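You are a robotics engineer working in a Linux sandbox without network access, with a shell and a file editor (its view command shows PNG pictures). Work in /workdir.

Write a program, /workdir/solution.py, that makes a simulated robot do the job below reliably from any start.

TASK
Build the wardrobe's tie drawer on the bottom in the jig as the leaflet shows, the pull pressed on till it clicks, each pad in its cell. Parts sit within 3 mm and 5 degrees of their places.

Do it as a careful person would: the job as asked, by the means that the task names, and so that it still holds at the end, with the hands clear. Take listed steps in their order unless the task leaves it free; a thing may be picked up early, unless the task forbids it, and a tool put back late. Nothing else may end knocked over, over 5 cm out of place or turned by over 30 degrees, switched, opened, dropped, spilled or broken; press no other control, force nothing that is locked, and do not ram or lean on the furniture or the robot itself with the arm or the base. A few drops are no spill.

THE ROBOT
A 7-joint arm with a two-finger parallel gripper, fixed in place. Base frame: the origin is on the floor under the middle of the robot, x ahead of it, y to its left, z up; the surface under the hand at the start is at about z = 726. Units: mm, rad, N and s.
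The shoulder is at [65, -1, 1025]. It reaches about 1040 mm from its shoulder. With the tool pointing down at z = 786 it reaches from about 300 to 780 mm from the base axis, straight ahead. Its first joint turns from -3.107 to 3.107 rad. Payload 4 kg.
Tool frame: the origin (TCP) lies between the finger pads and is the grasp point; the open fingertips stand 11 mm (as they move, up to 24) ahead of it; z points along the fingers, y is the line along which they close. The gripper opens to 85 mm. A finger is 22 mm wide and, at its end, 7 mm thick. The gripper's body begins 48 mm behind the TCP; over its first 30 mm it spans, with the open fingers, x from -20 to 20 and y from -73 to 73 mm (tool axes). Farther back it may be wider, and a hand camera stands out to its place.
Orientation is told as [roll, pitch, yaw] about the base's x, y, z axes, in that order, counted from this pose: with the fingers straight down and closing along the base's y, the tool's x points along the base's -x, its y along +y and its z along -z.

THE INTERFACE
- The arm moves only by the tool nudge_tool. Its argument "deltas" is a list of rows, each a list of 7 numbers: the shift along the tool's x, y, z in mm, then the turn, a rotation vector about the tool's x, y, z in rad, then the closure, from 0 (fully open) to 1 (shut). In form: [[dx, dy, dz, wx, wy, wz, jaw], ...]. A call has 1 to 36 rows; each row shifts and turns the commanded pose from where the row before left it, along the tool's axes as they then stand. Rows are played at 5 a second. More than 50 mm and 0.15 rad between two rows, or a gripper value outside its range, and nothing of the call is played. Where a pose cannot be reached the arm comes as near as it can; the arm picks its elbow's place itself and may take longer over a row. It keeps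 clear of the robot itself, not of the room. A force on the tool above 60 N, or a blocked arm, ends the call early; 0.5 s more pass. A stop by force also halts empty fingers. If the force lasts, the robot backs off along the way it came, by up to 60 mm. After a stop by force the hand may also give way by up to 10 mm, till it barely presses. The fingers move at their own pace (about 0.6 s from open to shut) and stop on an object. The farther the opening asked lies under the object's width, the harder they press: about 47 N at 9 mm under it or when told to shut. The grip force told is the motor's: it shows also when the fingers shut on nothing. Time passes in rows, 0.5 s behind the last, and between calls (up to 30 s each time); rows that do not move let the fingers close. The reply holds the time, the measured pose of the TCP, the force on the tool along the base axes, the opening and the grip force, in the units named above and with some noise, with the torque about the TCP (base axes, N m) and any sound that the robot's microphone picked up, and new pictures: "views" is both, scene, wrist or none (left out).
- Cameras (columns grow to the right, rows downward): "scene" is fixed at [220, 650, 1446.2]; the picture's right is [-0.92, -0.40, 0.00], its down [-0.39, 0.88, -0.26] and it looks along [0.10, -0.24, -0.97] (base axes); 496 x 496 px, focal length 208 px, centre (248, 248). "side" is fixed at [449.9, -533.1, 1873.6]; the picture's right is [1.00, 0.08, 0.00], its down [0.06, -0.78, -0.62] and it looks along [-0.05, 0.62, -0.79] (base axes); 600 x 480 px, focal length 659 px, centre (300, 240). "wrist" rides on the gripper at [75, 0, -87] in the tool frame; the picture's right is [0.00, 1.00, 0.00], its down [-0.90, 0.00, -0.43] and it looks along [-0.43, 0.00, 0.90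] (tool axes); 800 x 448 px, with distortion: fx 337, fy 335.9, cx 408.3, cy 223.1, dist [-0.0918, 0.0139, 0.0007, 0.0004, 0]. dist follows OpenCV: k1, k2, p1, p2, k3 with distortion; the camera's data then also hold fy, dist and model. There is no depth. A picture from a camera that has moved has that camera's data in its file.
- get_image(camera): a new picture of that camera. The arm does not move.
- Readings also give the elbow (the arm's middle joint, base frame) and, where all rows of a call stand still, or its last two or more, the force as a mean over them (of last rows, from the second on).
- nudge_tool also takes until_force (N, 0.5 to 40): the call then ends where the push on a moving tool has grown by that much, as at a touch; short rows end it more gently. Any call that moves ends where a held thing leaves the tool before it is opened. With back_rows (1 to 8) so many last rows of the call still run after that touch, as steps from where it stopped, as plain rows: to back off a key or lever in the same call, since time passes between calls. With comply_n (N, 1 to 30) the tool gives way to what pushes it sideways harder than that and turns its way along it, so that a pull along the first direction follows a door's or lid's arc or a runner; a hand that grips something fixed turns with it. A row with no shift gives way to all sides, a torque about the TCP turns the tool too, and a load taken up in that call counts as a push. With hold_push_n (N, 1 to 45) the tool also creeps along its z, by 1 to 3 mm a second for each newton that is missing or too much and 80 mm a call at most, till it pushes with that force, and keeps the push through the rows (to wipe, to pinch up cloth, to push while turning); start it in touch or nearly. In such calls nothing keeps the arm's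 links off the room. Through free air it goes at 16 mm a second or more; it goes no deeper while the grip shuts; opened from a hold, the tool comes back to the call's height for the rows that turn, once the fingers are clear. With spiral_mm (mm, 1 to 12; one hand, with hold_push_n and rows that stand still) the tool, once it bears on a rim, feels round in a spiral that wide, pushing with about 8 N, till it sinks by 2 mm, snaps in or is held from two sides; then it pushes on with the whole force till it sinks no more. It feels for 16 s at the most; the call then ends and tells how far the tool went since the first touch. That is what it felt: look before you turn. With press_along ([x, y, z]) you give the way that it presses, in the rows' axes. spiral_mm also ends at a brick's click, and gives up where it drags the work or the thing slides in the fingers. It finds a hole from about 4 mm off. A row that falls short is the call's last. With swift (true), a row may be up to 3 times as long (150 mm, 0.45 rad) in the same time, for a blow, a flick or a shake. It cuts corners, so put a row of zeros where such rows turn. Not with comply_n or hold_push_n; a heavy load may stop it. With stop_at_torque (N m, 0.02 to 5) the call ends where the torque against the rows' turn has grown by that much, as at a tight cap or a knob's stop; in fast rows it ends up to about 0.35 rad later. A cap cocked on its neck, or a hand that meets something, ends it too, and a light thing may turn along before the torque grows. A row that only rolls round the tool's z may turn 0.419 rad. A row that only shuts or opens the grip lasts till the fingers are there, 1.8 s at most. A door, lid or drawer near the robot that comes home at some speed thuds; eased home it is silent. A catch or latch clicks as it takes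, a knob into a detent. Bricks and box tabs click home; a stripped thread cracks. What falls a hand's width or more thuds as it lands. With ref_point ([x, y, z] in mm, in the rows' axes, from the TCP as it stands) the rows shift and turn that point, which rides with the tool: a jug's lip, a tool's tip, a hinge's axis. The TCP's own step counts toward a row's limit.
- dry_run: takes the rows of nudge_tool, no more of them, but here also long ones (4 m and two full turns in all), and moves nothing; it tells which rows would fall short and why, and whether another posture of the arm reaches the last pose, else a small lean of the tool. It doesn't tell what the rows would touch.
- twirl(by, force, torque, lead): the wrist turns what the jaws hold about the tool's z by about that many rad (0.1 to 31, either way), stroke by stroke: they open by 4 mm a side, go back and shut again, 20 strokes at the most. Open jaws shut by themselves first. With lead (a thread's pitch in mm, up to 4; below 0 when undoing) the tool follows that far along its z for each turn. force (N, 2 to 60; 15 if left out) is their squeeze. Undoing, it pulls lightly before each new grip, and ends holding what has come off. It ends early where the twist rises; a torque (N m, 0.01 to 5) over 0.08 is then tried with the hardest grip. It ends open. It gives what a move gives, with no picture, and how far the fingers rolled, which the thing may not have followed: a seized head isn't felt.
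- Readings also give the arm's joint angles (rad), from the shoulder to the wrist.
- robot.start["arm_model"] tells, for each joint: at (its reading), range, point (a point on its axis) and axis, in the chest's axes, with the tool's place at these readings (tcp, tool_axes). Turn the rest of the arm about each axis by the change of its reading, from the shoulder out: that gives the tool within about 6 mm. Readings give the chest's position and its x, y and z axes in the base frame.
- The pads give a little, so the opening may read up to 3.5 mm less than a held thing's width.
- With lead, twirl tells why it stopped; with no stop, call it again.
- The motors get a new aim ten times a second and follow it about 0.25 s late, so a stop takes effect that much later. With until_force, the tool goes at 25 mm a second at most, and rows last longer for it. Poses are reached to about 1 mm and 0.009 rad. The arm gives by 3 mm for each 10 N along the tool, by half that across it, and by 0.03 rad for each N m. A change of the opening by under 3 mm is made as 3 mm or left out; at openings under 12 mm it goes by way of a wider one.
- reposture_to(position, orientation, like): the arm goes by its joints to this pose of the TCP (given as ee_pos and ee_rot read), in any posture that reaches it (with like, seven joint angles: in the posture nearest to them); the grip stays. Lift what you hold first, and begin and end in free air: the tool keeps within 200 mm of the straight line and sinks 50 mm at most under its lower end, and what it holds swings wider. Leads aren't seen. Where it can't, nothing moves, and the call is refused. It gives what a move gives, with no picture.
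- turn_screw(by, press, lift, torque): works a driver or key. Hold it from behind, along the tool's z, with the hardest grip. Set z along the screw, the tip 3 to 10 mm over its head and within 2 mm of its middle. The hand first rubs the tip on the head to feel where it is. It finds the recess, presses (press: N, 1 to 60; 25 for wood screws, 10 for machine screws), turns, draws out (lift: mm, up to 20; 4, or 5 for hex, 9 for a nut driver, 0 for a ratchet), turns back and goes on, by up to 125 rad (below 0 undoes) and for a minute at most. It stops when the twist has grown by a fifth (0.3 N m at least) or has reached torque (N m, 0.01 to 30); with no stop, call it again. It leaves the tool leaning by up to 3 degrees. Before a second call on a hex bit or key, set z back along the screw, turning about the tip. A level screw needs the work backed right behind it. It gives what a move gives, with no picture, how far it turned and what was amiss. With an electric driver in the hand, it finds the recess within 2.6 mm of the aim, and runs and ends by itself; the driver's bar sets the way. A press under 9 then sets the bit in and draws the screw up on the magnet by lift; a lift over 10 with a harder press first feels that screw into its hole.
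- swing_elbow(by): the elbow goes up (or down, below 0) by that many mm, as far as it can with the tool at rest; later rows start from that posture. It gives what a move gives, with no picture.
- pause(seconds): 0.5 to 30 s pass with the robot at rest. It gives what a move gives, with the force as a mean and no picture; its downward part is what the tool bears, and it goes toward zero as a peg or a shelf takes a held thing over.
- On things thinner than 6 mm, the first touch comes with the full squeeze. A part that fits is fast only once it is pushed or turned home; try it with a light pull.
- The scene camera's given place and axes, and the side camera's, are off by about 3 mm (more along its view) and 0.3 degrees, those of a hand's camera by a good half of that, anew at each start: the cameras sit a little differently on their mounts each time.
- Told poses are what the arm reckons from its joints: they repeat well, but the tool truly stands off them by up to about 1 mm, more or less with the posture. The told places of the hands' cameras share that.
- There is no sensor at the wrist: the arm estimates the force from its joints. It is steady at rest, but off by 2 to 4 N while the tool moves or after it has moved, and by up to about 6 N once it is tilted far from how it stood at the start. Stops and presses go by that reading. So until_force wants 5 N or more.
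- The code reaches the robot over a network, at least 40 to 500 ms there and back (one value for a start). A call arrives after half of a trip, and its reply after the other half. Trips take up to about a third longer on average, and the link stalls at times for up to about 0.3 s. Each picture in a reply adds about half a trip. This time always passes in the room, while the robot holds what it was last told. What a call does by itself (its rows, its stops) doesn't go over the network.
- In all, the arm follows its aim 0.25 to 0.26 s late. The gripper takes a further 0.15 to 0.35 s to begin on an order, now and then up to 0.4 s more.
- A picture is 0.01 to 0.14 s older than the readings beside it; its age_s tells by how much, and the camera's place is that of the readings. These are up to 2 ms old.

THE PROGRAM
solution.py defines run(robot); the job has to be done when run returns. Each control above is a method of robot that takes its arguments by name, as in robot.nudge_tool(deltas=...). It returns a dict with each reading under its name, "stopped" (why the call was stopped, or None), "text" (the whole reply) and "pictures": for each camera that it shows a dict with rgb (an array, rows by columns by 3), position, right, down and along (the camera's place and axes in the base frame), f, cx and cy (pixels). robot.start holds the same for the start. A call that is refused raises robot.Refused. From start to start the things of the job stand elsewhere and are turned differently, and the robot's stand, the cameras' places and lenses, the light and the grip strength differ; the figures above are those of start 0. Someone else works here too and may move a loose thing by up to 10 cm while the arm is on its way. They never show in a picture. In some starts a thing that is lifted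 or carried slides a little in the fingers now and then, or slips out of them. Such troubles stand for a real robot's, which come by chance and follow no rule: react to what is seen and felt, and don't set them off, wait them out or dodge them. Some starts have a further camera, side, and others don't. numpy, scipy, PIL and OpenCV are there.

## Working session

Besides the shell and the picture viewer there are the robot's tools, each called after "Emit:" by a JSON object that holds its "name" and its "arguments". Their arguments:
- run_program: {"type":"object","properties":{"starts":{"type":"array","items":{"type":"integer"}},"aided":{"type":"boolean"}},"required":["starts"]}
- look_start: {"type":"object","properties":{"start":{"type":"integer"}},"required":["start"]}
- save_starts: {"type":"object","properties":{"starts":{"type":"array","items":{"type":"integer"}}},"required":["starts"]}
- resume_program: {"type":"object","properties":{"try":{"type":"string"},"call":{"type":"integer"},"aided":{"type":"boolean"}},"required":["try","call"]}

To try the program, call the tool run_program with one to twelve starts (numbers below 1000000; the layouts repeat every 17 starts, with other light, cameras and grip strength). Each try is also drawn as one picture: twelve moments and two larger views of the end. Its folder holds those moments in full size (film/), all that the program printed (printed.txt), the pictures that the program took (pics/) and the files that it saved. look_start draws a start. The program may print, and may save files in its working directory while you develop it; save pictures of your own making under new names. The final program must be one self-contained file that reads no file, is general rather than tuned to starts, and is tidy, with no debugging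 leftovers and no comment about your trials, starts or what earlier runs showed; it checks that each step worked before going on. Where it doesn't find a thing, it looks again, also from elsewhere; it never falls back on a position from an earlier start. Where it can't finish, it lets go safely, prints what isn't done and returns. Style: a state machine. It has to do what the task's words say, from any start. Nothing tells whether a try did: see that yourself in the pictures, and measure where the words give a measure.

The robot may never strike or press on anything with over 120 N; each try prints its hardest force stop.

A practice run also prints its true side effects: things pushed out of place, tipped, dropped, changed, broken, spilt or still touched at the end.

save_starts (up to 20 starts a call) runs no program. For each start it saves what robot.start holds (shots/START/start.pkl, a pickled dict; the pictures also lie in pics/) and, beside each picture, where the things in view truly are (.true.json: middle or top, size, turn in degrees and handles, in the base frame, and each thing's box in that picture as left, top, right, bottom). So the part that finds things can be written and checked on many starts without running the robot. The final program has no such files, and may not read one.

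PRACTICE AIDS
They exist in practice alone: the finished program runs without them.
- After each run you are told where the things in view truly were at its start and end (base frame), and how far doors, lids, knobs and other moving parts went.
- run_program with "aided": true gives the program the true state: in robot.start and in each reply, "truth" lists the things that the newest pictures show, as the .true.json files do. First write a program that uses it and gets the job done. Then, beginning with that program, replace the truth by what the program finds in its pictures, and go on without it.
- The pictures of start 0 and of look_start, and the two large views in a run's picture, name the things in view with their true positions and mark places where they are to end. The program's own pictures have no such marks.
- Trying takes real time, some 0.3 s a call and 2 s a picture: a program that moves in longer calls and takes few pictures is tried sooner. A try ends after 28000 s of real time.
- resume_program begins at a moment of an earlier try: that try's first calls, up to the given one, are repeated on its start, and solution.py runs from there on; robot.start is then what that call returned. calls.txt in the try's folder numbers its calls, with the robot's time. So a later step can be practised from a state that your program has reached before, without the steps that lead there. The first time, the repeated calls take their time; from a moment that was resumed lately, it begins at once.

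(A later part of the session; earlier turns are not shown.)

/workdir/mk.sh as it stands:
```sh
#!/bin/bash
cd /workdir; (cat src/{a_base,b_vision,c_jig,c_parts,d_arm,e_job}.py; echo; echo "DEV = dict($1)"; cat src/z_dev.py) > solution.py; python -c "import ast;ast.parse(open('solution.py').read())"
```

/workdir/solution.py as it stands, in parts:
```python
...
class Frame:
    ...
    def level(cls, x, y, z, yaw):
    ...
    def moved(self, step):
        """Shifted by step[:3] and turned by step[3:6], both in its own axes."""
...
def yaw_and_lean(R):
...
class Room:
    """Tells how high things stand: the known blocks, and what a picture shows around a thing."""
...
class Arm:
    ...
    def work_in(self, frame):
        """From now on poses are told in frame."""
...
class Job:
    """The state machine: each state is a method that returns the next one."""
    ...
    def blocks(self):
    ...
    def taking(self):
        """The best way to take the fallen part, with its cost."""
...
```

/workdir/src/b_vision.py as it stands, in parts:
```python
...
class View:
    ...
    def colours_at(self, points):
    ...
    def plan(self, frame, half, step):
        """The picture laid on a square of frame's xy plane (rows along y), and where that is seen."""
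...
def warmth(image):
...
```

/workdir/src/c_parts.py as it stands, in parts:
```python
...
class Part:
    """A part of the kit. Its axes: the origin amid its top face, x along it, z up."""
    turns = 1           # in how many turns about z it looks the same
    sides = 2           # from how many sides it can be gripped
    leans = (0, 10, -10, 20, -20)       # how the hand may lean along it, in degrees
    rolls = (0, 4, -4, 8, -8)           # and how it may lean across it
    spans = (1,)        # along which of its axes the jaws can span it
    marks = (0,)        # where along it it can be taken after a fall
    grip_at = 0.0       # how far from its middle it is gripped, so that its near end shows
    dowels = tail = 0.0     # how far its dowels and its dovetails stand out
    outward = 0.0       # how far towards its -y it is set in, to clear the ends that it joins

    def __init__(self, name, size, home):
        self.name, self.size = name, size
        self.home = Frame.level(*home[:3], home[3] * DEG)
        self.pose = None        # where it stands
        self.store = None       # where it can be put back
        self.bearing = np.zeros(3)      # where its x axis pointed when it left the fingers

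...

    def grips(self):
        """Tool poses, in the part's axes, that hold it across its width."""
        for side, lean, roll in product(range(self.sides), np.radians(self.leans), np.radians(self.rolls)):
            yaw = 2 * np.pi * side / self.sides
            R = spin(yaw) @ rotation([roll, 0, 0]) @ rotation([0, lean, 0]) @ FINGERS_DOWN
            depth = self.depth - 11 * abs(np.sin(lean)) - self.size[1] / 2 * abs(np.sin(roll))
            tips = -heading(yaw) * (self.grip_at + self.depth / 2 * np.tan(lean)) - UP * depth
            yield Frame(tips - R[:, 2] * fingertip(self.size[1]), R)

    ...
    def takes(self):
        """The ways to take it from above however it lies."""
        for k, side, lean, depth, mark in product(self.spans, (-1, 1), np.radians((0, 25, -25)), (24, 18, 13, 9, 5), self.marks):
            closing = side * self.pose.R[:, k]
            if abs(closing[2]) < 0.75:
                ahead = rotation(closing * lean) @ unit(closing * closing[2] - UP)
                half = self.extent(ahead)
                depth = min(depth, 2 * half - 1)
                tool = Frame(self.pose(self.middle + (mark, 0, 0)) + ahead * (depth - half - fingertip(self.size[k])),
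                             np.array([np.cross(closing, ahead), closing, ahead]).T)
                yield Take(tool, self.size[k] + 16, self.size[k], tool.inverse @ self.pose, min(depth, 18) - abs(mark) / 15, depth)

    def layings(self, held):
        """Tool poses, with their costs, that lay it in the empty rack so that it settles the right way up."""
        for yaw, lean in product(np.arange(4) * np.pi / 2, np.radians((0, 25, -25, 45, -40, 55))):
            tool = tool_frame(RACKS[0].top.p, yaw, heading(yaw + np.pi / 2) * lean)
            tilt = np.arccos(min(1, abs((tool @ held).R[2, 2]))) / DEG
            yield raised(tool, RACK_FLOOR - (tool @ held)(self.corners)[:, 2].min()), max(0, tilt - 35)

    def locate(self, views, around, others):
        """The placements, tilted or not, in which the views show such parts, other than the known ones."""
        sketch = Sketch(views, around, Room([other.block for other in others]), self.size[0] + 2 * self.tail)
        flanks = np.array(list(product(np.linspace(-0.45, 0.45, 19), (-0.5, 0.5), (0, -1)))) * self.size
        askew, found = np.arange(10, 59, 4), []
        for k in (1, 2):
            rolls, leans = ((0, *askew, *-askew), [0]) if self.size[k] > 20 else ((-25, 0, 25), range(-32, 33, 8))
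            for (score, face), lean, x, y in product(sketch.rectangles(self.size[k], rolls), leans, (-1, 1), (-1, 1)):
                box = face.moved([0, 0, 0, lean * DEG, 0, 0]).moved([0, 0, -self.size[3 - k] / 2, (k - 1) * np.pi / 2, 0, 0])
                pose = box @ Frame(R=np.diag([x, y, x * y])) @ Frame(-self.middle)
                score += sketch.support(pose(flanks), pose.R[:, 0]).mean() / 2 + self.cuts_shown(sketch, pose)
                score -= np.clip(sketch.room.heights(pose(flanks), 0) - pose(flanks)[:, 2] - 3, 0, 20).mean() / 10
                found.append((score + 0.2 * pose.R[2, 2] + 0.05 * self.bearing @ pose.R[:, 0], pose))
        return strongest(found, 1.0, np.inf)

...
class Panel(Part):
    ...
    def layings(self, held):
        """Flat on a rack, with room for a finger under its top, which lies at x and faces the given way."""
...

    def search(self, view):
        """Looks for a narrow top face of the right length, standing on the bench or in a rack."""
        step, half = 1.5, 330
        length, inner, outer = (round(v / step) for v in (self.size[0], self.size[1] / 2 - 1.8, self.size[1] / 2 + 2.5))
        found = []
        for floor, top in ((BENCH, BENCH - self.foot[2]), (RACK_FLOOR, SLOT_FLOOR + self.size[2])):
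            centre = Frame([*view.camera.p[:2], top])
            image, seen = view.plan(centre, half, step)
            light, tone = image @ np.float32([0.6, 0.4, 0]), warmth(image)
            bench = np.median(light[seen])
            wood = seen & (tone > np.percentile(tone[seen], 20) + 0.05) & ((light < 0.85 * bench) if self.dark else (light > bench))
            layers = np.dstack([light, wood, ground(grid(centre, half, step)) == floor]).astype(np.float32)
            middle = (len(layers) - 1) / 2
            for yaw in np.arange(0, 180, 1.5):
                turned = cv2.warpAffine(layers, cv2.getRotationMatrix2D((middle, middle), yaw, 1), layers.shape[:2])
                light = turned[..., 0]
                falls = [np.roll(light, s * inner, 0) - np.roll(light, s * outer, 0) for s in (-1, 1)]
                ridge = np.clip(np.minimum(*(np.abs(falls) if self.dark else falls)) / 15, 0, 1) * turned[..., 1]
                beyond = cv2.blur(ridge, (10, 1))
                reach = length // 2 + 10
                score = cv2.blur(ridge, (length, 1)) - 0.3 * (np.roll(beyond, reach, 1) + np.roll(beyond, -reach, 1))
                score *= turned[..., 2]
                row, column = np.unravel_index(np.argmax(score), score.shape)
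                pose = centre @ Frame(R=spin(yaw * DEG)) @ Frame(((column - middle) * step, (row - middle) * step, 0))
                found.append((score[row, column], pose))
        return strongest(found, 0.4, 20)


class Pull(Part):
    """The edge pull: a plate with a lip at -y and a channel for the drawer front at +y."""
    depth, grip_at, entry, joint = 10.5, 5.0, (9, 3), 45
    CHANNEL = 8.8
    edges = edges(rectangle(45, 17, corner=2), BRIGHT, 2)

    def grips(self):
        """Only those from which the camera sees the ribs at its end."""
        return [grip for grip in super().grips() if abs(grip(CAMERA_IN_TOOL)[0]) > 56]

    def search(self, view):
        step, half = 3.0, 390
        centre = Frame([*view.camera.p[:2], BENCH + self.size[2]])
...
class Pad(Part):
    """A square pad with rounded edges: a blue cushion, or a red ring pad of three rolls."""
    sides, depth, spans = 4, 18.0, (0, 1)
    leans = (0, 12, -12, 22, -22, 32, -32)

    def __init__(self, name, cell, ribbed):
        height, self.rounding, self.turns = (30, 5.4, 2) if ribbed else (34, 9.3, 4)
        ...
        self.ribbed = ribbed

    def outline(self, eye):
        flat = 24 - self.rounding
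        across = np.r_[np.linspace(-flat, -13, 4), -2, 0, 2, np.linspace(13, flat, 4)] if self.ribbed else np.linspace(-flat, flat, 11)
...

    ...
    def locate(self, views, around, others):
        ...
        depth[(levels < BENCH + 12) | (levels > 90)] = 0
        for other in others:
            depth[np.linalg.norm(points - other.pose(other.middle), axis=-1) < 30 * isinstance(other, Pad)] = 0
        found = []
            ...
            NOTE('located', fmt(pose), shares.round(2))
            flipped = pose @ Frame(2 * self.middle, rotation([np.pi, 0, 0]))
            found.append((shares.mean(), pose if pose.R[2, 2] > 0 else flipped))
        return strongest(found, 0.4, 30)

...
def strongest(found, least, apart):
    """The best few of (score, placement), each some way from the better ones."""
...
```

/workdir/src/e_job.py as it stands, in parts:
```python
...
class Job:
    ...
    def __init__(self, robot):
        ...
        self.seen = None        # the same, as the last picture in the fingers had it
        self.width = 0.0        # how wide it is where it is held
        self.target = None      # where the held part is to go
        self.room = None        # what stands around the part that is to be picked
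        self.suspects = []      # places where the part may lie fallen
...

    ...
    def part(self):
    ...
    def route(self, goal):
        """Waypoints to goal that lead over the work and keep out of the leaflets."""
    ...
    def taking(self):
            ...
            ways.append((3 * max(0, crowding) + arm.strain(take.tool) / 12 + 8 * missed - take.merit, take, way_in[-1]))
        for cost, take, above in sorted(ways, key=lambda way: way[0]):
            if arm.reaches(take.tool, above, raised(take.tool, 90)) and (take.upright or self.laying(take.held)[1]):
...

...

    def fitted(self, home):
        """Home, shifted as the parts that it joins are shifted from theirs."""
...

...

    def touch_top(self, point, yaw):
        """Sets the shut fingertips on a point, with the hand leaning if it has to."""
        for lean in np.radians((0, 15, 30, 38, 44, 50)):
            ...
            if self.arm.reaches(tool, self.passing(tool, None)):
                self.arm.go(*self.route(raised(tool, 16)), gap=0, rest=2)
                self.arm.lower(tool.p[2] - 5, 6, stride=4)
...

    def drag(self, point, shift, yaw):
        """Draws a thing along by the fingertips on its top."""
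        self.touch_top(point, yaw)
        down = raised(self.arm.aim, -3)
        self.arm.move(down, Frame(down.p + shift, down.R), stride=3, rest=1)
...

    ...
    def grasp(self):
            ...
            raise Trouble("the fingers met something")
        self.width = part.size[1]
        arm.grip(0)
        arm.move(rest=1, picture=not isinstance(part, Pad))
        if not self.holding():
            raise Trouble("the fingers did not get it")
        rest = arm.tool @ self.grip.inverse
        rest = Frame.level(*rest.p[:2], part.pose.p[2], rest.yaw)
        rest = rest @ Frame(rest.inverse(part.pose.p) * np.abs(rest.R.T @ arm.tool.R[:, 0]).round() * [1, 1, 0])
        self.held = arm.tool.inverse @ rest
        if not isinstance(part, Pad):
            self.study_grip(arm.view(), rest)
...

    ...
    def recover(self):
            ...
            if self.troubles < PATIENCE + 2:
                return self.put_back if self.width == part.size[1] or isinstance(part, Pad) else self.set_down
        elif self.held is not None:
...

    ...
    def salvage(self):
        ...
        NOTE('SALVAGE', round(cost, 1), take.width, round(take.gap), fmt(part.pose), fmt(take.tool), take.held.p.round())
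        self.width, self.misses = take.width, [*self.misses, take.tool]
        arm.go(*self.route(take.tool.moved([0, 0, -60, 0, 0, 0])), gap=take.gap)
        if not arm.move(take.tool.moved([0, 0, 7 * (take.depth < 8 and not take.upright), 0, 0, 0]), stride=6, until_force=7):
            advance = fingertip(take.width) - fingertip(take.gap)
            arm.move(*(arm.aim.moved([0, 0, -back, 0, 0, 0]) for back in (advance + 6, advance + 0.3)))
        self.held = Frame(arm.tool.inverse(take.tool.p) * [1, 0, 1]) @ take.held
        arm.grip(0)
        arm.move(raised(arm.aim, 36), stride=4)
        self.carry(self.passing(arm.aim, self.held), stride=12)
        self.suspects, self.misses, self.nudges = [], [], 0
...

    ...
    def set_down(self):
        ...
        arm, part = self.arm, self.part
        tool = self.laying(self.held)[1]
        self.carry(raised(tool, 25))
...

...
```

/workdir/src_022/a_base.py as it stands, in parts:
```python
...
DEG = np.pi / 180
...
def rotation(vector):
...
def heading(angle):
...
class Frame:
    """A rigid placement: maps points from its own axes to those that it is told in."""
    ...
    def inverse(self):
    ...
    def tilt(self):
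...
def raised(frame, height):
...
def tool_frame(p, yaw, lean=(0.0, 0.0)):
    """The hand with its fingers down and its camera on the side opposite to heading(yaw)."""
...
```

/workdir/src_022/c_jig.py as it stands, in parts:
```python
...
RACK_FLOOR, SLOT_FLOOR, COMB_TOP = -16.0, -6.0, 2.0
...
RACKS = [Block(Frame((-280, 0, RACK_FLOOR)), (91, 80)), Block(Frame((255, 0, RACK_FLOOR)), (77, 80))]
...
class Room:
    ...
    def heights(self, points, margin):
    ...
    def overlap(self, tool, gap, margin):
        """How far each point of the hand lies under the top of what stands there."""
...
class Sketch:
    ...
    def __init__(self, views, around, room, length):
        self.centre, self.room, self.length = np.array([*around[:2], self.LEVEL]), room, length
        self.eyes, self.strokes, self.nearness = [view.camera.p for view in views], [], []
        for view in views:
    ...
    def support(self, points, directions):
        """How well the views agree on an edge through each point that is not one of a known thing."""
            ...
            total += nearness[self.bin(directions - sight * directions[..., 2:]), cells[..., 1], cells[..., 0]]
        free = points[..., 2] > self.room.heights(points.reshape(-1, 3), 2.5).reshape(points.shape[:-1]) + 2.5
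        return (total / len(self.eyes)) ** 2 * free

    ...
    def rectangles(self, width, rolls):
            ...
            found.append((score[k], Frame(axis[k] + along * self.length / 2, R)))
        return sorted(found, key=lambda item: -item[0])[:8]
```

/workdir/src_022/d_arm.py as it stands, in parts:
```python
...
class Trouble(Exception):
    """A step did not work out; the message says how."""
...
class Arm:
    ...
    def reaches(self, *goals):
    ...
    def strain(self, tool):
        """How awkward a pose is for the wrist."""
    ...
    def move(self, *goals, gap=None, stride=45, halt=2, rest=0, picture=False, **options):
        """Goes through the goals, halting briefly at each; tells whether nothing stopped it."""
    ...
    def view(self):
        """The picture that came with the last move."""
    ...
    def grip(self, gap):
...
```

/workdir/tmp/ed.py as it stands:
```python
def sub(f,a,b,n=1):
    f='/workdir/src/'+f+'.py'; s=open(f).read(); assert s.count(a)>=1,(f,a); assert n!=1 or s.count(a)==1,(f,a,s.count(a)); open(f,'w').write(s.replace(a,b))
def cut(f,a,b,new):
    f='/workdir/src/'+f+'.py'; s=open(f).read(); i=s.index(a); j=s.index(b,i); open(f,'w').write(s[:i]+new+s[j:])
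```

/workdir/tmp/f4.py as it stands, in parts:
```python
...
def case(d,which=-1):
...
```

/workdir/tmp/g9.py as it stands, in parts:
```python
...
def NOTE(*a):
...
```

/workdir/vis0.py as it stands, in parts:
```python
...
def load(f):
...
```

View /workdir/tmp/m.png

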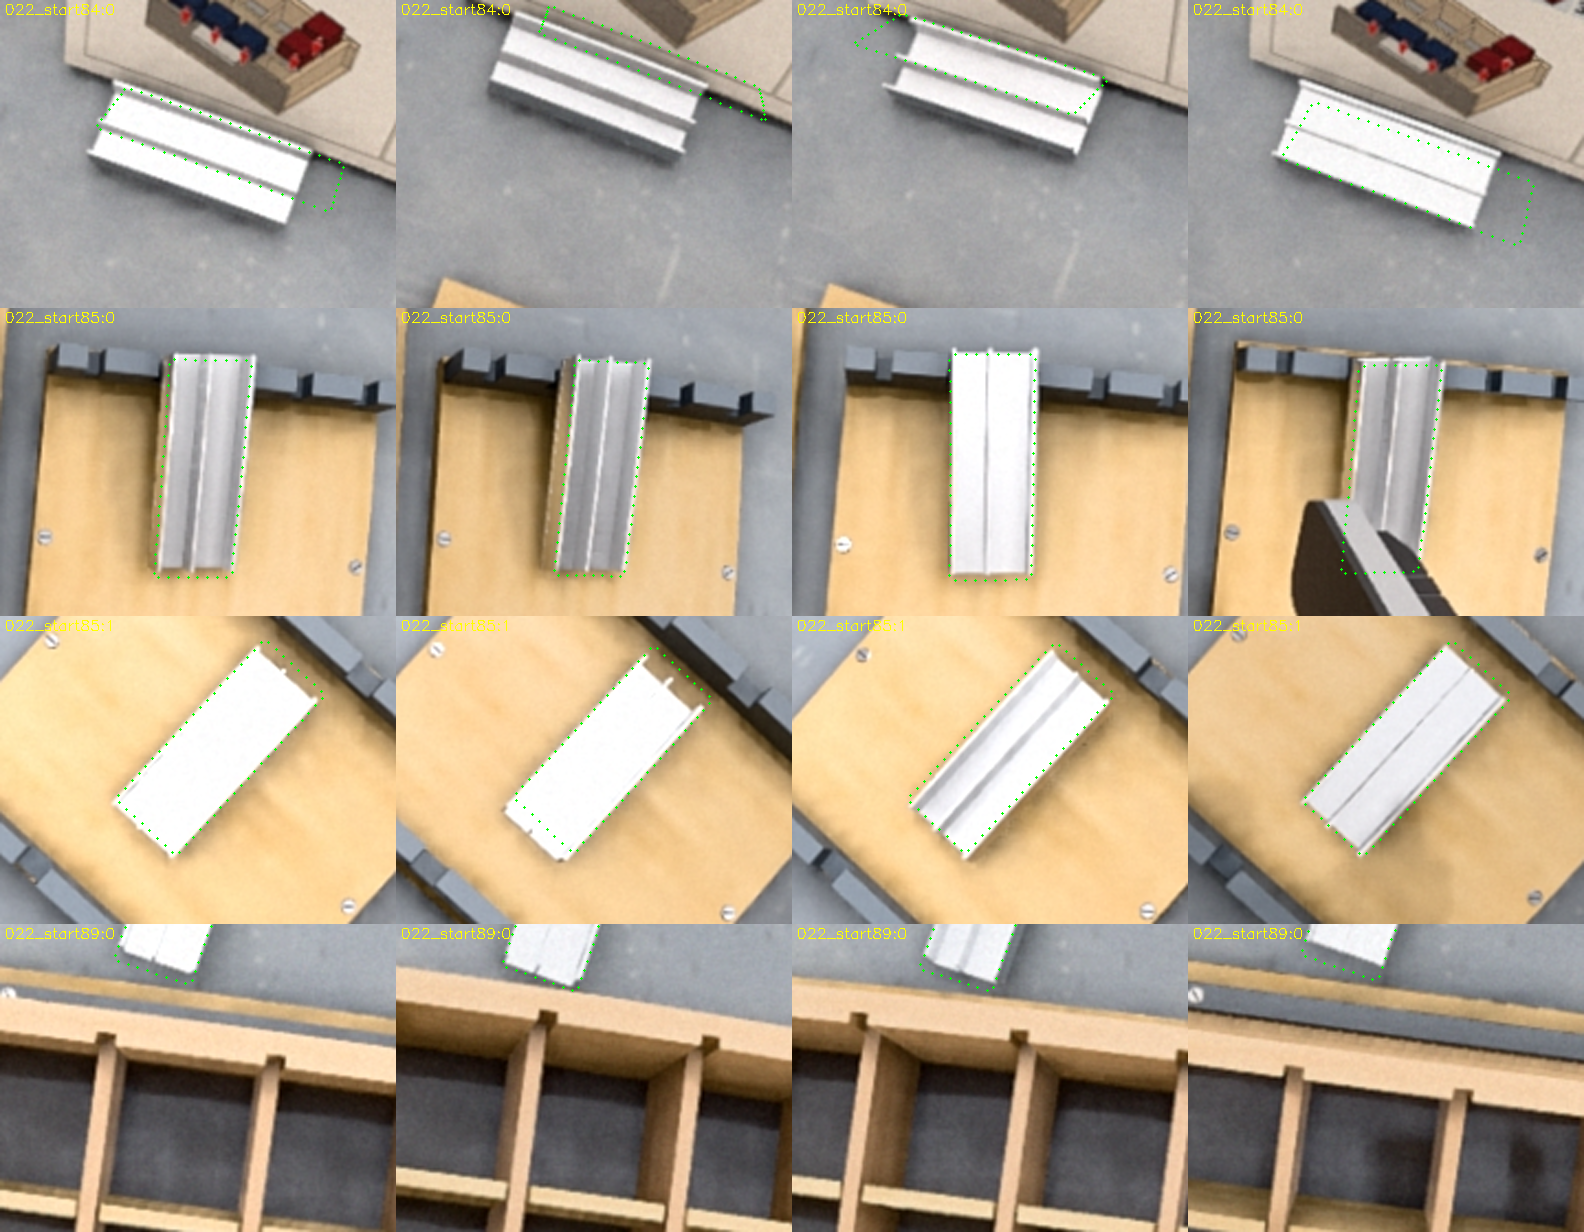

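```bash
cd /workdir; cat > tmp/e1.py <<'E'
exec(open('tmp/ed.py').read())
sub('c_parts','''    marks = (0,)        # where along it it can be taken after a fall
''','''    marks = (0,)        # where along it it can be taken after a fall
    slants = (0, 25, -25)       # and how the hand may lean then
    least = 1.0         # the least support with which it counts as seen after a fall
''')
sub('c_parts','np.radians((0, 25, -25)), (24, 18, 13, 9, 5), self.marks):','np.radians(self.slants), (24, 18, 13, 9, 5), self.marks):')
cut('c_parts','''    def layings(self, held):
        """Tool poses, with their costs''','''    def locate(self, views, around, others):
        """The placements''','''    def layings(self, held):
        """Tool poses, with their costs, that lay it in the empty rack; best so that it settles the right way up."""
        for yaw, lean in product(np.arange(8) * np.pi / 4, np.radians((0, 25, -25, 45, -40, 55, -55))):
            tool = tool_frame(RACKS[0].top.p, yaw, heading(yaw + np.pi / 2) * lean)
            pose = tool @ held
            yield raised(tool, RACK_FLOOR - pose(self.corners)[:, 2].min()), np.clip(self.topples(pose.tilt / DEG), 0, 20)

''')
sub('c_parts','return strongest(found, 1.0, np.inf)','return strongest(found, self.least, np.inf)')
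sub('c_parts','''    CHANNEL = 8.8
''','''    marks, slants, least = (0, 25, -25), (0, 25, -25, 50, -50), 1.45
    CHANNEL = 8.8
''')
sub('c_parts','''    def search(self, view):
        step, half = 3.0, 390''','''    def topples(self, tilt):
        """Above 0 if it may not come to rest the right way up, when let go at that tilt."""
        return 2 * (tilt - 78) if tilt > 78 else tilt / 20

    def cuts_shown(self, sketch, pose):
        """Upside down it shows its middle rib."""
        rib = np.linspace((-35, 1.6, -7), (35, 1.6, -7), 15)
        return 2 * sketch.support(pose(rib), pose.R[:, 0]).mean() ** 0.5 - 0.5 if pose.R[2, 2] < -0.5 else 0.0

    def search(self, view):
        step, half = 3.0, 390''')
sub('c_parts','sides, depth, spans = 4, 18.0, (0, 1)','sides, depth, spans = 4, 18.0, (0, 1, 2)')
sub('c_parts','''    def outline(self, eye):
        flat''','''    def topples(self, tilt):
        return min(tilt, 180 - tilt) - 35

    def outline(self, eye):
        flat''')
cut('c_parts','''        for other in others:
            depth[''','''        found = []
        while depth.max() > 12''','''        placed = [other.pose(other.middle) for other in others if isinstance(other, Pad)]
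        for middle in placed:
            depth[np.linalg.norm(points - middle, axis=-1) < 30] = 0
''')
sub('c_parts','''            found.append((shares.mean(), pose if pose.R[2, 2] > 0 else flipped))
''','''            if all(np.linalg.norm(pose(self.middle) - middle) > 28 for middle in placed):
                found.append((shares.mean(), pose if pose.R[2, 2] > 0 else flipped))
''')
cut('e_job','''        for cost, take, above in sorted(ways''','''    def fitted(''','''        best = np.inf, None
        for cost, take, above in sorted(ways, key=lambda way: way[0]):
            if cost < best[0] and arm.reaches(take.tool, above, raised(take.tool, 90)):
                cost += 0 if take.upright else self.laying(take.held, take.gap)[0]
                best = min(best, (cost, take), key=lambda way: way[0])
        return best

    def laying(self, held, gap):
        """The handiest way to lay down a part that is held as it fell: its cost and the tool's pose."""
        ways = [(cost + self.arm.strain(tool) / 10 + 3 * max(0, self.room.overlap(tool, gap, 0).max() - 2), tool)
                for tool, cost in self.part.layings(held)]
        reached = (way for way in sorted(ways, key=lambda way: way[0]) if self.arm.reaches(way[1], raised(way[1], 90)))
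        return next(reached, (np.inf, None))

''')
sub('e_job','tool = self.laying(self.held)[1]','tool = self.laying(self.held, self.width + 16)[1]')
sub('e_job','''        self.width = 0.0        # how wide it is where it is held
''','''        self.width = 0.0        # how wide it is where it is held
        self.upright = True     # whether it can be put back from that grip
''')
sub('e_job','''        self.width = part.size[1]
        arm.grip(0)''','''        self.width, self.upright = part.size[1], True
        arm.grip(0)''')
sub('e_job','self.put_back if self.width == part.size[1] or isinstance(part, Pad) else self.set_down','self.put_back if self.upright else self.set_down')
sub('e_job','self.width, self.misses = take.width, [*self.misses, take.tool]','self.width, self.upright, self.misses = take.width, take.upright, [*self.misses, take.tool]')
sub('e_job','''        self.held = Frame(arm.tool.inverse(take.tool.p) * [1, 0, 1]) @ take.held
        arm.grip(0)
        arm.move(raised(arm.aim, 36), stride=4)
''','''        arm.grip(0)
        if arm.opening < (25 if isinstance(part, Pad) else take.width - 4):
            arm.grip(take.gap)
            raise Trouble("the fingers did not get it")
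        self.held = Frame(arm.tool.inverse(take.tool.p) * [1, 0, 1]) @ take.held
        arm.move(raised(arm.aim, 36), stride=4)
        if isinstance(part, Pad):
            self.width = max(arm.opening, 25)
''')
sub('e_job','''    def touch_top(self, point, yaw):
        """Sets the shut fingertips on a point, with the hand leaning if it has to."""''','''    def touch_top(self, point, yaw, above=16):
        """Feels down with the shut fingertips on to a point, with the hand leaning if it has to."""''')
sub('e_job','self.route(raised(tool, 16)), gap=0, rest=2)','self.route(raised(tool, above)), gap=0, rest=2)')
sub('e_job','''        self.touch_top(point, yaw)
        down''','''        self.touch_top(point, yaw, max(16, 70 - point[2]))
        down''')
E
python tmp/e1.py; python tmp/g15.py 022_start84:0 022_start85:0 022_start85:1 022_start85:2 022_start89:0 022_start89:1 022_start83:0 022_start87:0  | cut -c1-200; grep -c FALLEN runs/022_start8[35]/notes.txt; ls -d runs/01[89]* runs/020* | tr '\n' ' '; grep -l "find_fallen pull" runs/*/notes.txt
```

```text
022_start84:0 pull      candidate 1.65 (-247.27 72.09 -10.34 | -121.98 -1.41 -1.85)
   truth [([-125.0, 229.0, -16.0], 0, 180)]
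022_start85:0 pull      candidate 2.38 (243.54 34.45 -7.45 | -126.63 118.55 10.12)
   truth [([243.0, 36.0, -0.0], -85, 167)]
022_start85:1 pull      candidate 1.92 (-280.73 12.83 0.39 | -1.21 -1.20 -90.81)
   truth []
022_start85:2 pull      candidate 1.68 (-46.65 23.45 25.18 | -123.00 0.17 1.07)
   truth []
022_start89:0 pull      candidate 1.7 (-43.32 172.96 -9.43 | 0.09 -0.10 78.76)
   truth []
022_start89:1 pull      candidate 1.89 (156.56 25.78 -13.81 | 109.61 -110.69 -28.86)
   truth []
022_start83:0 middle watch cushion      located (367.59 125.29 12.50 | -1.39 -0.50 71.15) [0.98 1.  ]
      candidate 0.99 (367.59 125.29 12.50 | -1.39 -0.50 71.15)
   truth [([0.0, -104.0, 56.0], 0, 0)]
022_start87:0 pull      candidate 2.05 (-265.26 124.75 -10.26 | -0.03 -0.09 -31.09)
   truth [([-268.0, 127.0, -16.0], -31, 0)]
runs/022_start83/notes.txt:3
runs/022_start85/notes.txt:4
runs/018_start50 runs/019_start50 runs/020_start56 runs/020_start57 runs/020_start58 runs/020_start59 runs/020_start60 runs/020_start61 runs/020_start62 runs/020_start63 runs/020_start64 runs/020_start65 runs/020_start66 runs/020_start67 runs/022_start84/notes.txt
runs/022_start85/notes.txt
runs/022_start87/notes.txt
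runs/022_start89/notes.txt
```

```bash
cd /workdir; cat > tmp/g16.py <<'E'
exec(open('tmp/f4.py').read().split("if __name__=='__main__':\n  ims")[0])
C=[('022_start84',0,(-125,229,-10,0,0,0)),('022_start85',0,(242.4,32.8,3.1,8.9,9.8,-84)),('022_start85',1,(-280.7,12.8,-5,0,0,-90.8)),('022_start89',0,(-43.3,173,-10,0,0,78.8)),('022_start87',0,(-265.3,124.8,-10,0,0,-31.1)),
 ('022_start84',2,(-172,31.5,-6.5,-17.3,-17.2,88.7)),('022_start84',0,(-49.8,96.4,20.7,0,0,0))]
for d,k,q in C:
    N=open(f'runs/{d}/notes.txt').read().split('\n'); F=[i for i,l in enumerate(N) if l.startswith('FALLEN')]; f0=[i for i,l in enumerate(N) if l.startswith('FORCED pull')][0]
    vs,part,spot,others=case('runs/'+d,k+sum(i<f0 for i in F)); pose=Frame(q[:3],rotation(np.array(q[3:])*DEG)); print(d,k)
    for v in vs:
        im,seen=v.plan(raised(pose,-4),36,1.0); pr=im[36-11:36+12].mean(-1).mean(1); w=warmth(v.rgb.astype(float)); grey=np.median(v.rgb.min(-1))
        print('   seen %.1f ptp %.0f dd %.1f min/med %.2f warmth %.3f p25 %.3f'%(seen[24:48].mean(),np.ptp(pr),np.abs(np.diff(pr,2)).max(),np.median(im[24:48].min(-1))/grey,np.median(warmth(im[24:48])),np.percentile(w,25)))
E
python tmp/g16.py
```

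```text
022_start84 0
   seen 1.0 ptp 89 dd 50.3 min/med 1.69 warmth 0.000 p25 -0.008
   seen 1.0 ptp 107 dd 32.8 min/med 1.67 warmth 0.004 p25 -0.009
   seen 1.0 ptp 93 dd 35.1 min/med 1.74 warmth 0.005 p25 -0.007
   seen 1.0 ptp 48 dd 47.7 min/med 1.65 warmth 0.001 p25 -0.009
022_start85 0
   seen 1.0 ptp 69 dd 32.2 min/med 1.35 warmth 0.000 p25 -0.021
   seen 1.0 ptp 73 dd 49.2 min/med 1.21 warmth -0.004 p25 -0.020
   seen 1.0 ptp 41 dd 47.8 min/med 1.80 warmth -0.001 p25 -0.020
   seen 0.6 ptp 42 dd 37.0 min/med 1.23 warmth 0.003 p25 -0.020
022_start85 1
   seen 1.0 ptp 0 dd 0.3 min/med 1.52 warmth 0.000 p25 -0.023
   seen 1.0 ptp 0 dd 0.4 min/med 1.63 warmth 0.000 p25 -0.020
   seen 1.0 ptp 52 dd 24.5 min/med 1.68 warmth -0.001 p25 -0.020
   seen 1.0 ptp 30 dd 29.2 min/med 1.55 warmth -0.005 p25 -0.025
022_start89 0
   seen 1.0 ptp 6 dd 8.1 min/med 1.61 warmth 0.000 p25 -0.023
   seen 1.0 ptp 11 dd 11.7 min/med 1.65 warmth -0.007 p25 -0.025
   seen 1.0 ptp 31 dd 9.0 min/med 1.64 warmth -0.008 p25 -0.023
   seen 1.0 ptp 6 dd 5.4 min/med 1.58 warmth -0.005 p25 -0.024
022_start87 0
   seen 1.0 ptp 1 dd 0.2 min/med 1.49 warmth 0.000 p25 -0.023
   seen 1.0 ptp 0 dd 0.2 min/med 1.55 warmth 0.000 p25 -0.024
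   seen 1.0 ptp 0 dd 0.3 min/med 1.57 warmth 0.000 p25 -0.020
   seen 1.0 ptp 2 dd 0.5 min/med 1.42 warmth -0.004 p25 -0.023
022_start84 2
   seen 1.0 ptp 25 dd 0.8 min/med 0.91 warmth 0.000 p25 -0.008
   seen 1.0 ptp 23 dd 0.9 min/med 0.97 warmth 0.000 p25 -0.007
   seen 1.0 ptp 41 dd 7.0 min/med 1.26 warmth 0.131 p25 -0.006
   seen 1.0 ptp 28 dd 0.9 min/med 0.88 warmth -0.002 p25 -0.008
022_start84 0
   seen 1.0 ptp 183 dd 86.0 min/med 1.04 warmth 0.135 p25 -0.008
   seen 1.0 ptp 170 dd 43.0 min/med 0.37 warmth 0.260 p25 -0.009
   seen 1.0 ptp 180 dd 72.7 min/med 1.09 warmth 0.131 p25 -0.007
   seen 1.0 ptp 120 dd 24.7 min/med 0.69 warmth 0.174 p25 -0.009
```

```bash
cd /workdir; cat > tmp/e1.py <<'E'
exec(open('tmp/ed.py').read())
cut('c_parts','''    def cuts_shown(self, sketch, pose):
        """Upside down''','''    def search(self, view):
        step, half = 3.0, 390''','''    def likeness(self, sketch, pose):
        """It is whiter than the bench and the wood."""
        face = pose(self.middle + np.array(list(product((-35, -12, 12, 35), (-9, 0, 9), [0]))))
        white = [view.colours_at(face).min(-1) / np.median(view.rgb[::8, ::8].min(-1)) for view in sketch.views]
        return np.clip(5 * (np.median(white) - 1.25), -1.5, 0.3)

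    def locate(self, views, around, others):
        """Upside down it shows its middle rib."""
        poses = []
        for pose in super().locate(views, around, others):
            plans = [view.plan(pose @ Frame(self.middle), 32, 1.0) for view in views]
            lines = [np.abs(np.diff(image[22:43].mean((1, 2)), 2)).max() for image, seen in plans if seen[22:43].all()]
            NOTE('ribs', np.round(lines, 1))
            poses.append(self.flipped(pose) if max(lines, default=0) > 5 and pose.R[2, 2] > 0.5 else pose)
        return poses

''')
sub('c_parts','self.cuts_shown(sketch, pose)','self.likeness(sketch, pose)')
sub('c_parts','''    def cuts_shown(self, sketch, pose):
        """Above 0 if the sketch has the cuts that the part would show, lying at pose."""
        return 0.0

''','')
sub('c_parts','''    def cuts_shown(self, sketch, pose):
        up =''','''    def likeness(self, sketch, pose):
        """Above 0 if the sketch has the cuts that it would show, lying at pose."""
        up =''')
sub('c_parts','''    def grips(self):
        """Tool poses, in the part's''','''    def flipped(self, pose):
        return pose @ Frame(2 * self.middle, rotation([np.pi, 0, 0]))

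    def grips(self):
        """Tool poses, in the part's''')
sub('c_parts','''            flipped = pose @ Frame(2 * self.middle, rotation([np.pi, 0, 0]))
''','')
sub('c_parts','pose if pose.R[2, 2] > 0 else flipped))','pose if pose.R[2, 2] > 0 else self.flipped(pose)))')
sub('c_parts','''    least = 1.0         # the least support with which it counts as seen after a fall
''','')
sub('c_parts','strongest(found, self.least, np.inf)','strongest(found, 1.0, np.inf)')
sub('c_parts','marks, slants, least = (0, 25, -25), (0, 25, -25, 50, -50), 1.45','marks, slants = (0, 25, -25), (0, 25, -25, 50, -50)')
sub('c_jig','''        self.eyes, self.strokes, self.nearness = [view.camera.p for view in views], [], []''','''        self.views, self.eyes, self.strokes, self.nearness = views, [view.camera.p for view in views], [], []''')
sub('c_jig','key=lambda item: -item[0])[:8]','key=lambda item: -item[0])[:12]')
sub('c_jig','''        free = points[..., 2] > self.room.heights(points.reshape(-1, 3), 2.5).reshape(points.shape[:-1]) + 2.5
''','''        free = points[..., 2] > self.room.heights(points.reshape(-1, 3), 2.5).reshape(points.shape[:-1]) + 2.5
''')
sub('e_job','7 * (take.depth < 8 and not take.upright)','7 * (take.depth < 11 and not take.upright and not isinstance(part, Pad))')
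E
python tmp/e1.py; python tmp/g15.py 022_start84:0 022_start85:0 022_start85:1 022_start85:2 022_start89:0 022_start89:1 022_start87:0  | cut -c1-200; sed -n '/def takes/,/def layings/p' src/c_parts.py | head -14
```

```text
022_start84:0 pull      candidate 1.36 (-112.37 220.35 26.55 | -38.00 -0.46 -0.08)
      ribs [23.3  5.7 15.3 36.6]
   truth [([-125.0, 229.0, -16.0], 0, 180)]
022_start85:0 pull      candidate 2.04 (242.40 32.80 3.13 | 8.88 9.81 -83.98)
      ribs [46.2 52.3 39.2]
   truth [([243.0, 36.0, -0.0], -85, 167)]
022_start85:1 pull      candidate 2.22 (-280.73 12.83 0.39 | -1.21 -1.20 -90.81)
      ribs [ 0.3  0.4 22.5 44.8]
   truth []
022_start85:2 pull   truth []
022_start89:0 pull      candidate 2.0 (-43.32 172.96 -9.43 | 0.09 -0.10 78.76)
      ribs [ 6.1 10.4 10.3  5.5]
   truth []
022_start89:1 pull   truth []
022_start87:0 pull      candidate 2.35 (-265.26 124.75 -10.26 | -0.03 -0.09 -31.09)
      ribs [0.3 0.1 0.4 0.6]
   truth [([-268.0, 127.0, -16.0], -31, 0)]
    def takes(self):
        """The ways to take it from above however it lies."""
        for k, side, lean, depth, mark in product(self.spans, (-1, 1), np.radians(self.slants), (24, 18, 13, 9, 5), self.marks):
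            closing = side * self.pose.R[:, k]
            if abs(closing[2]) < 0.75:
                ahead = rotation(closing * lean) @ unit(closing * closing[2] - UP)
                half = self.extent(ahead)
                depth = min(depth, 2 * half - 1)
                tool = Frame(self.pose(self.middle + (mark, 0, 0)) + ahead * (depth - half - fingertip(self.size[k])),
                             np.array([np.cross(closing, ahead), closing, ahead]).T)
                yield Take(tool, self.size[k] + 16, self.size[k], tool.inverse @ self.pose, min(depth, 18) - abs(mark) / 15, depth)

    def layings(self, held):
    def takes(self):
```

```bash
cd /workdir; ./mk.sh ""; cat > tmp/g17.py <<'E'
import pickle,sys,json,glob,time
exec(open('solution.py').read()); np.set_printoptions(suppress=True)
def mkjob(s,n):
    st=pickle.load(open(f'shots/{s}/start.pkl','rb')); T=[]
    for f in glob.glob(f'shots/{s}/pics/*.true.json'):
        for t in json.load(open(f))['things']:
            if not any(t['centre']==u['centre'] for u in T): T.append(t)
    b=[t for t in T if t['name']=='long divider']; J=Frame.level(*np.mean([t['centre'][:2] for t in b],0),741,(b[0]['yaw']-90)*DEG).moved([-210,0,0,0,0,0])
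    class R: start=st
    job=Job(R); job.arm.work_in(J); job.built,job.todo=job.todo[:n],job.todo[n:]
    for p in job.built: p.pose=p.home
    return job
if __name__=='__main__':
  for s in range(17):
    job=mkjob(s,9); p=job.part; out=''; t=time.time()
    for x,y,z,yaw in ((-280,0,-5,90),(-280,0,-5,0),(-280,0,-5,45),(-43,173,-10,79),(250,0,-5,100),(0,0,47,20)):
        p.pose=p.flipped(Frame.level(x,y,z,yaw*DEG)); job.room=Room(job.blocks()); c,k=job.taking()
        if k is None: out+=' | none'; continue
        c2,tool=job.laying(k.held,k.gap); q=tool@k.held
        out+=' | %4.0f t%3.0f y%4.0f'%(c,q.tilt/DEG,yaw_and_lean(tool.R)[0]/DEG)
    print(s,out,'%.1fs'%(time.time()-t))
E
python tmp/g17.py
```

```text
0  |    2 t 75 y-135 |    2 t 75 y-135 |    2 t 75 y -90 |   11 t180 y -45 |   10 t180 y -45 |    3 t 75 y-135 24.6s
1  |    4 t 75 y-135 |    2 t 75 y-135 |    2 t 75 y  -0 |   11 t180 y -45 |    2 t 75 y-135 |    3 t 75 y  -0 29.0s
2  |    2 t 75 y-135 |    2 t 75 y-135 |    2 t 75 y -90 |   11 t180 y -45 |    3 t 75 y -90 |    2 t 75 y-135 30.5s
3  |    3 t 75 y  -0 |    2 t 75 y-135 |    2 t 75 y  -0 |   11 t180 y -45 |    3 t 75 y  -0 |    3 t 75 y-135 37.3s
4  |    3 t 75 y -90 |    2 t 75 y-135 |    2 t 75 y -90 |   11 t180 y -45 |    3 t 75 y -90 |    2 t 75 y-135 38.5s
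5  |    3 t 75 y  -0 |    2 t 75 y-135 |    2 t 75 y  -0 |   11 t180 y -45 |    3 t 75 y  -0 |    3 t 75 y-135 34.0s
6  |    3 t 75 y  -0 |    2 t 75 y-135 |    2 t 75 y-135 |   11 t180 y -45 |    3 t 75 y  -0 |    2 t 75 y-135 35.3s
7  |    2 t 75 y-135 |    2 t 75 y-135 |    2 t 75 y -90 |   11 t180 y -45 |    3 t 75 y -90 |    2 t 75 y-135 30.6s
8  |    3 t 75 y-135 |    2 t 75 y-135 |    2 t 75 y  -0 |   11 t180 y -45 |    2 t 75 y-135 |    2 t 75 y  -0 28.4s
9  |    2 t 75 y-135 |    2 t 75 y-135 |    2 t 75 y -90 |   11 t180 y -45 |    4 t 75 y -90 |    3 t 75 y-135 24.0s
10  |    3 t 75 y-135 |    5 t 75 y-135 |    3 t 75 y-135 |   11 t180 y -45 |    2 t 75 y-135 |    3 t 75 y-135 23.2s
11  |    2 t 75 y-135 |    2 t 75 y-135 |    2 t 75 y -90 |   11 t180 y -45 |   10 t180 y -45 |    3 t 75 y-135 18.3s
12  |    3 t 75 y-135 |    5 t 75 y-135 |    3 t 75 y-135 |   11 t180 y -45 |    2 t 75 y-135 |    3 t 75 y-135 19.3s
13  |    3 t 75 y  -0 |    2 t 75 y  -0 |    2 t 75 y  -0 |   11 t180 y -45 |    3 t 75 y  -0 |    2 t 75 y  -0 19.5s
14  |    3 t 75 y  -0 |    2 t 75 y-135 |    2 t 75 y-135 |   11 t180 y -45 |    2 t 75 y-135 |    2 t 75 y-135 19.0s
15  |    2 t 75 y  45 |    2 t 75 y  45 |    2 t 75 y -90 |   12 t180 y -45 |   10 t180 y -45 |    3 t 75 y  45 17.8s
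16  |    2 t 75 y  45 |    2 t 75 y  45 |    2 t 75 y -90 |   12 t180 y -45 |   10 t180 y -45 |    3 t 75 y  45 17.6s
```

```bash
cd /workdir; timeout 400 python mock.py 0 14 2>&1 | tail -8; ./mk.sh "drop={'Pull':1,'Pad':0.5}"
```

```text
The drawer is built.
0 time 533 pics 82
The drawer is built.
14 time 519 pics 74
```

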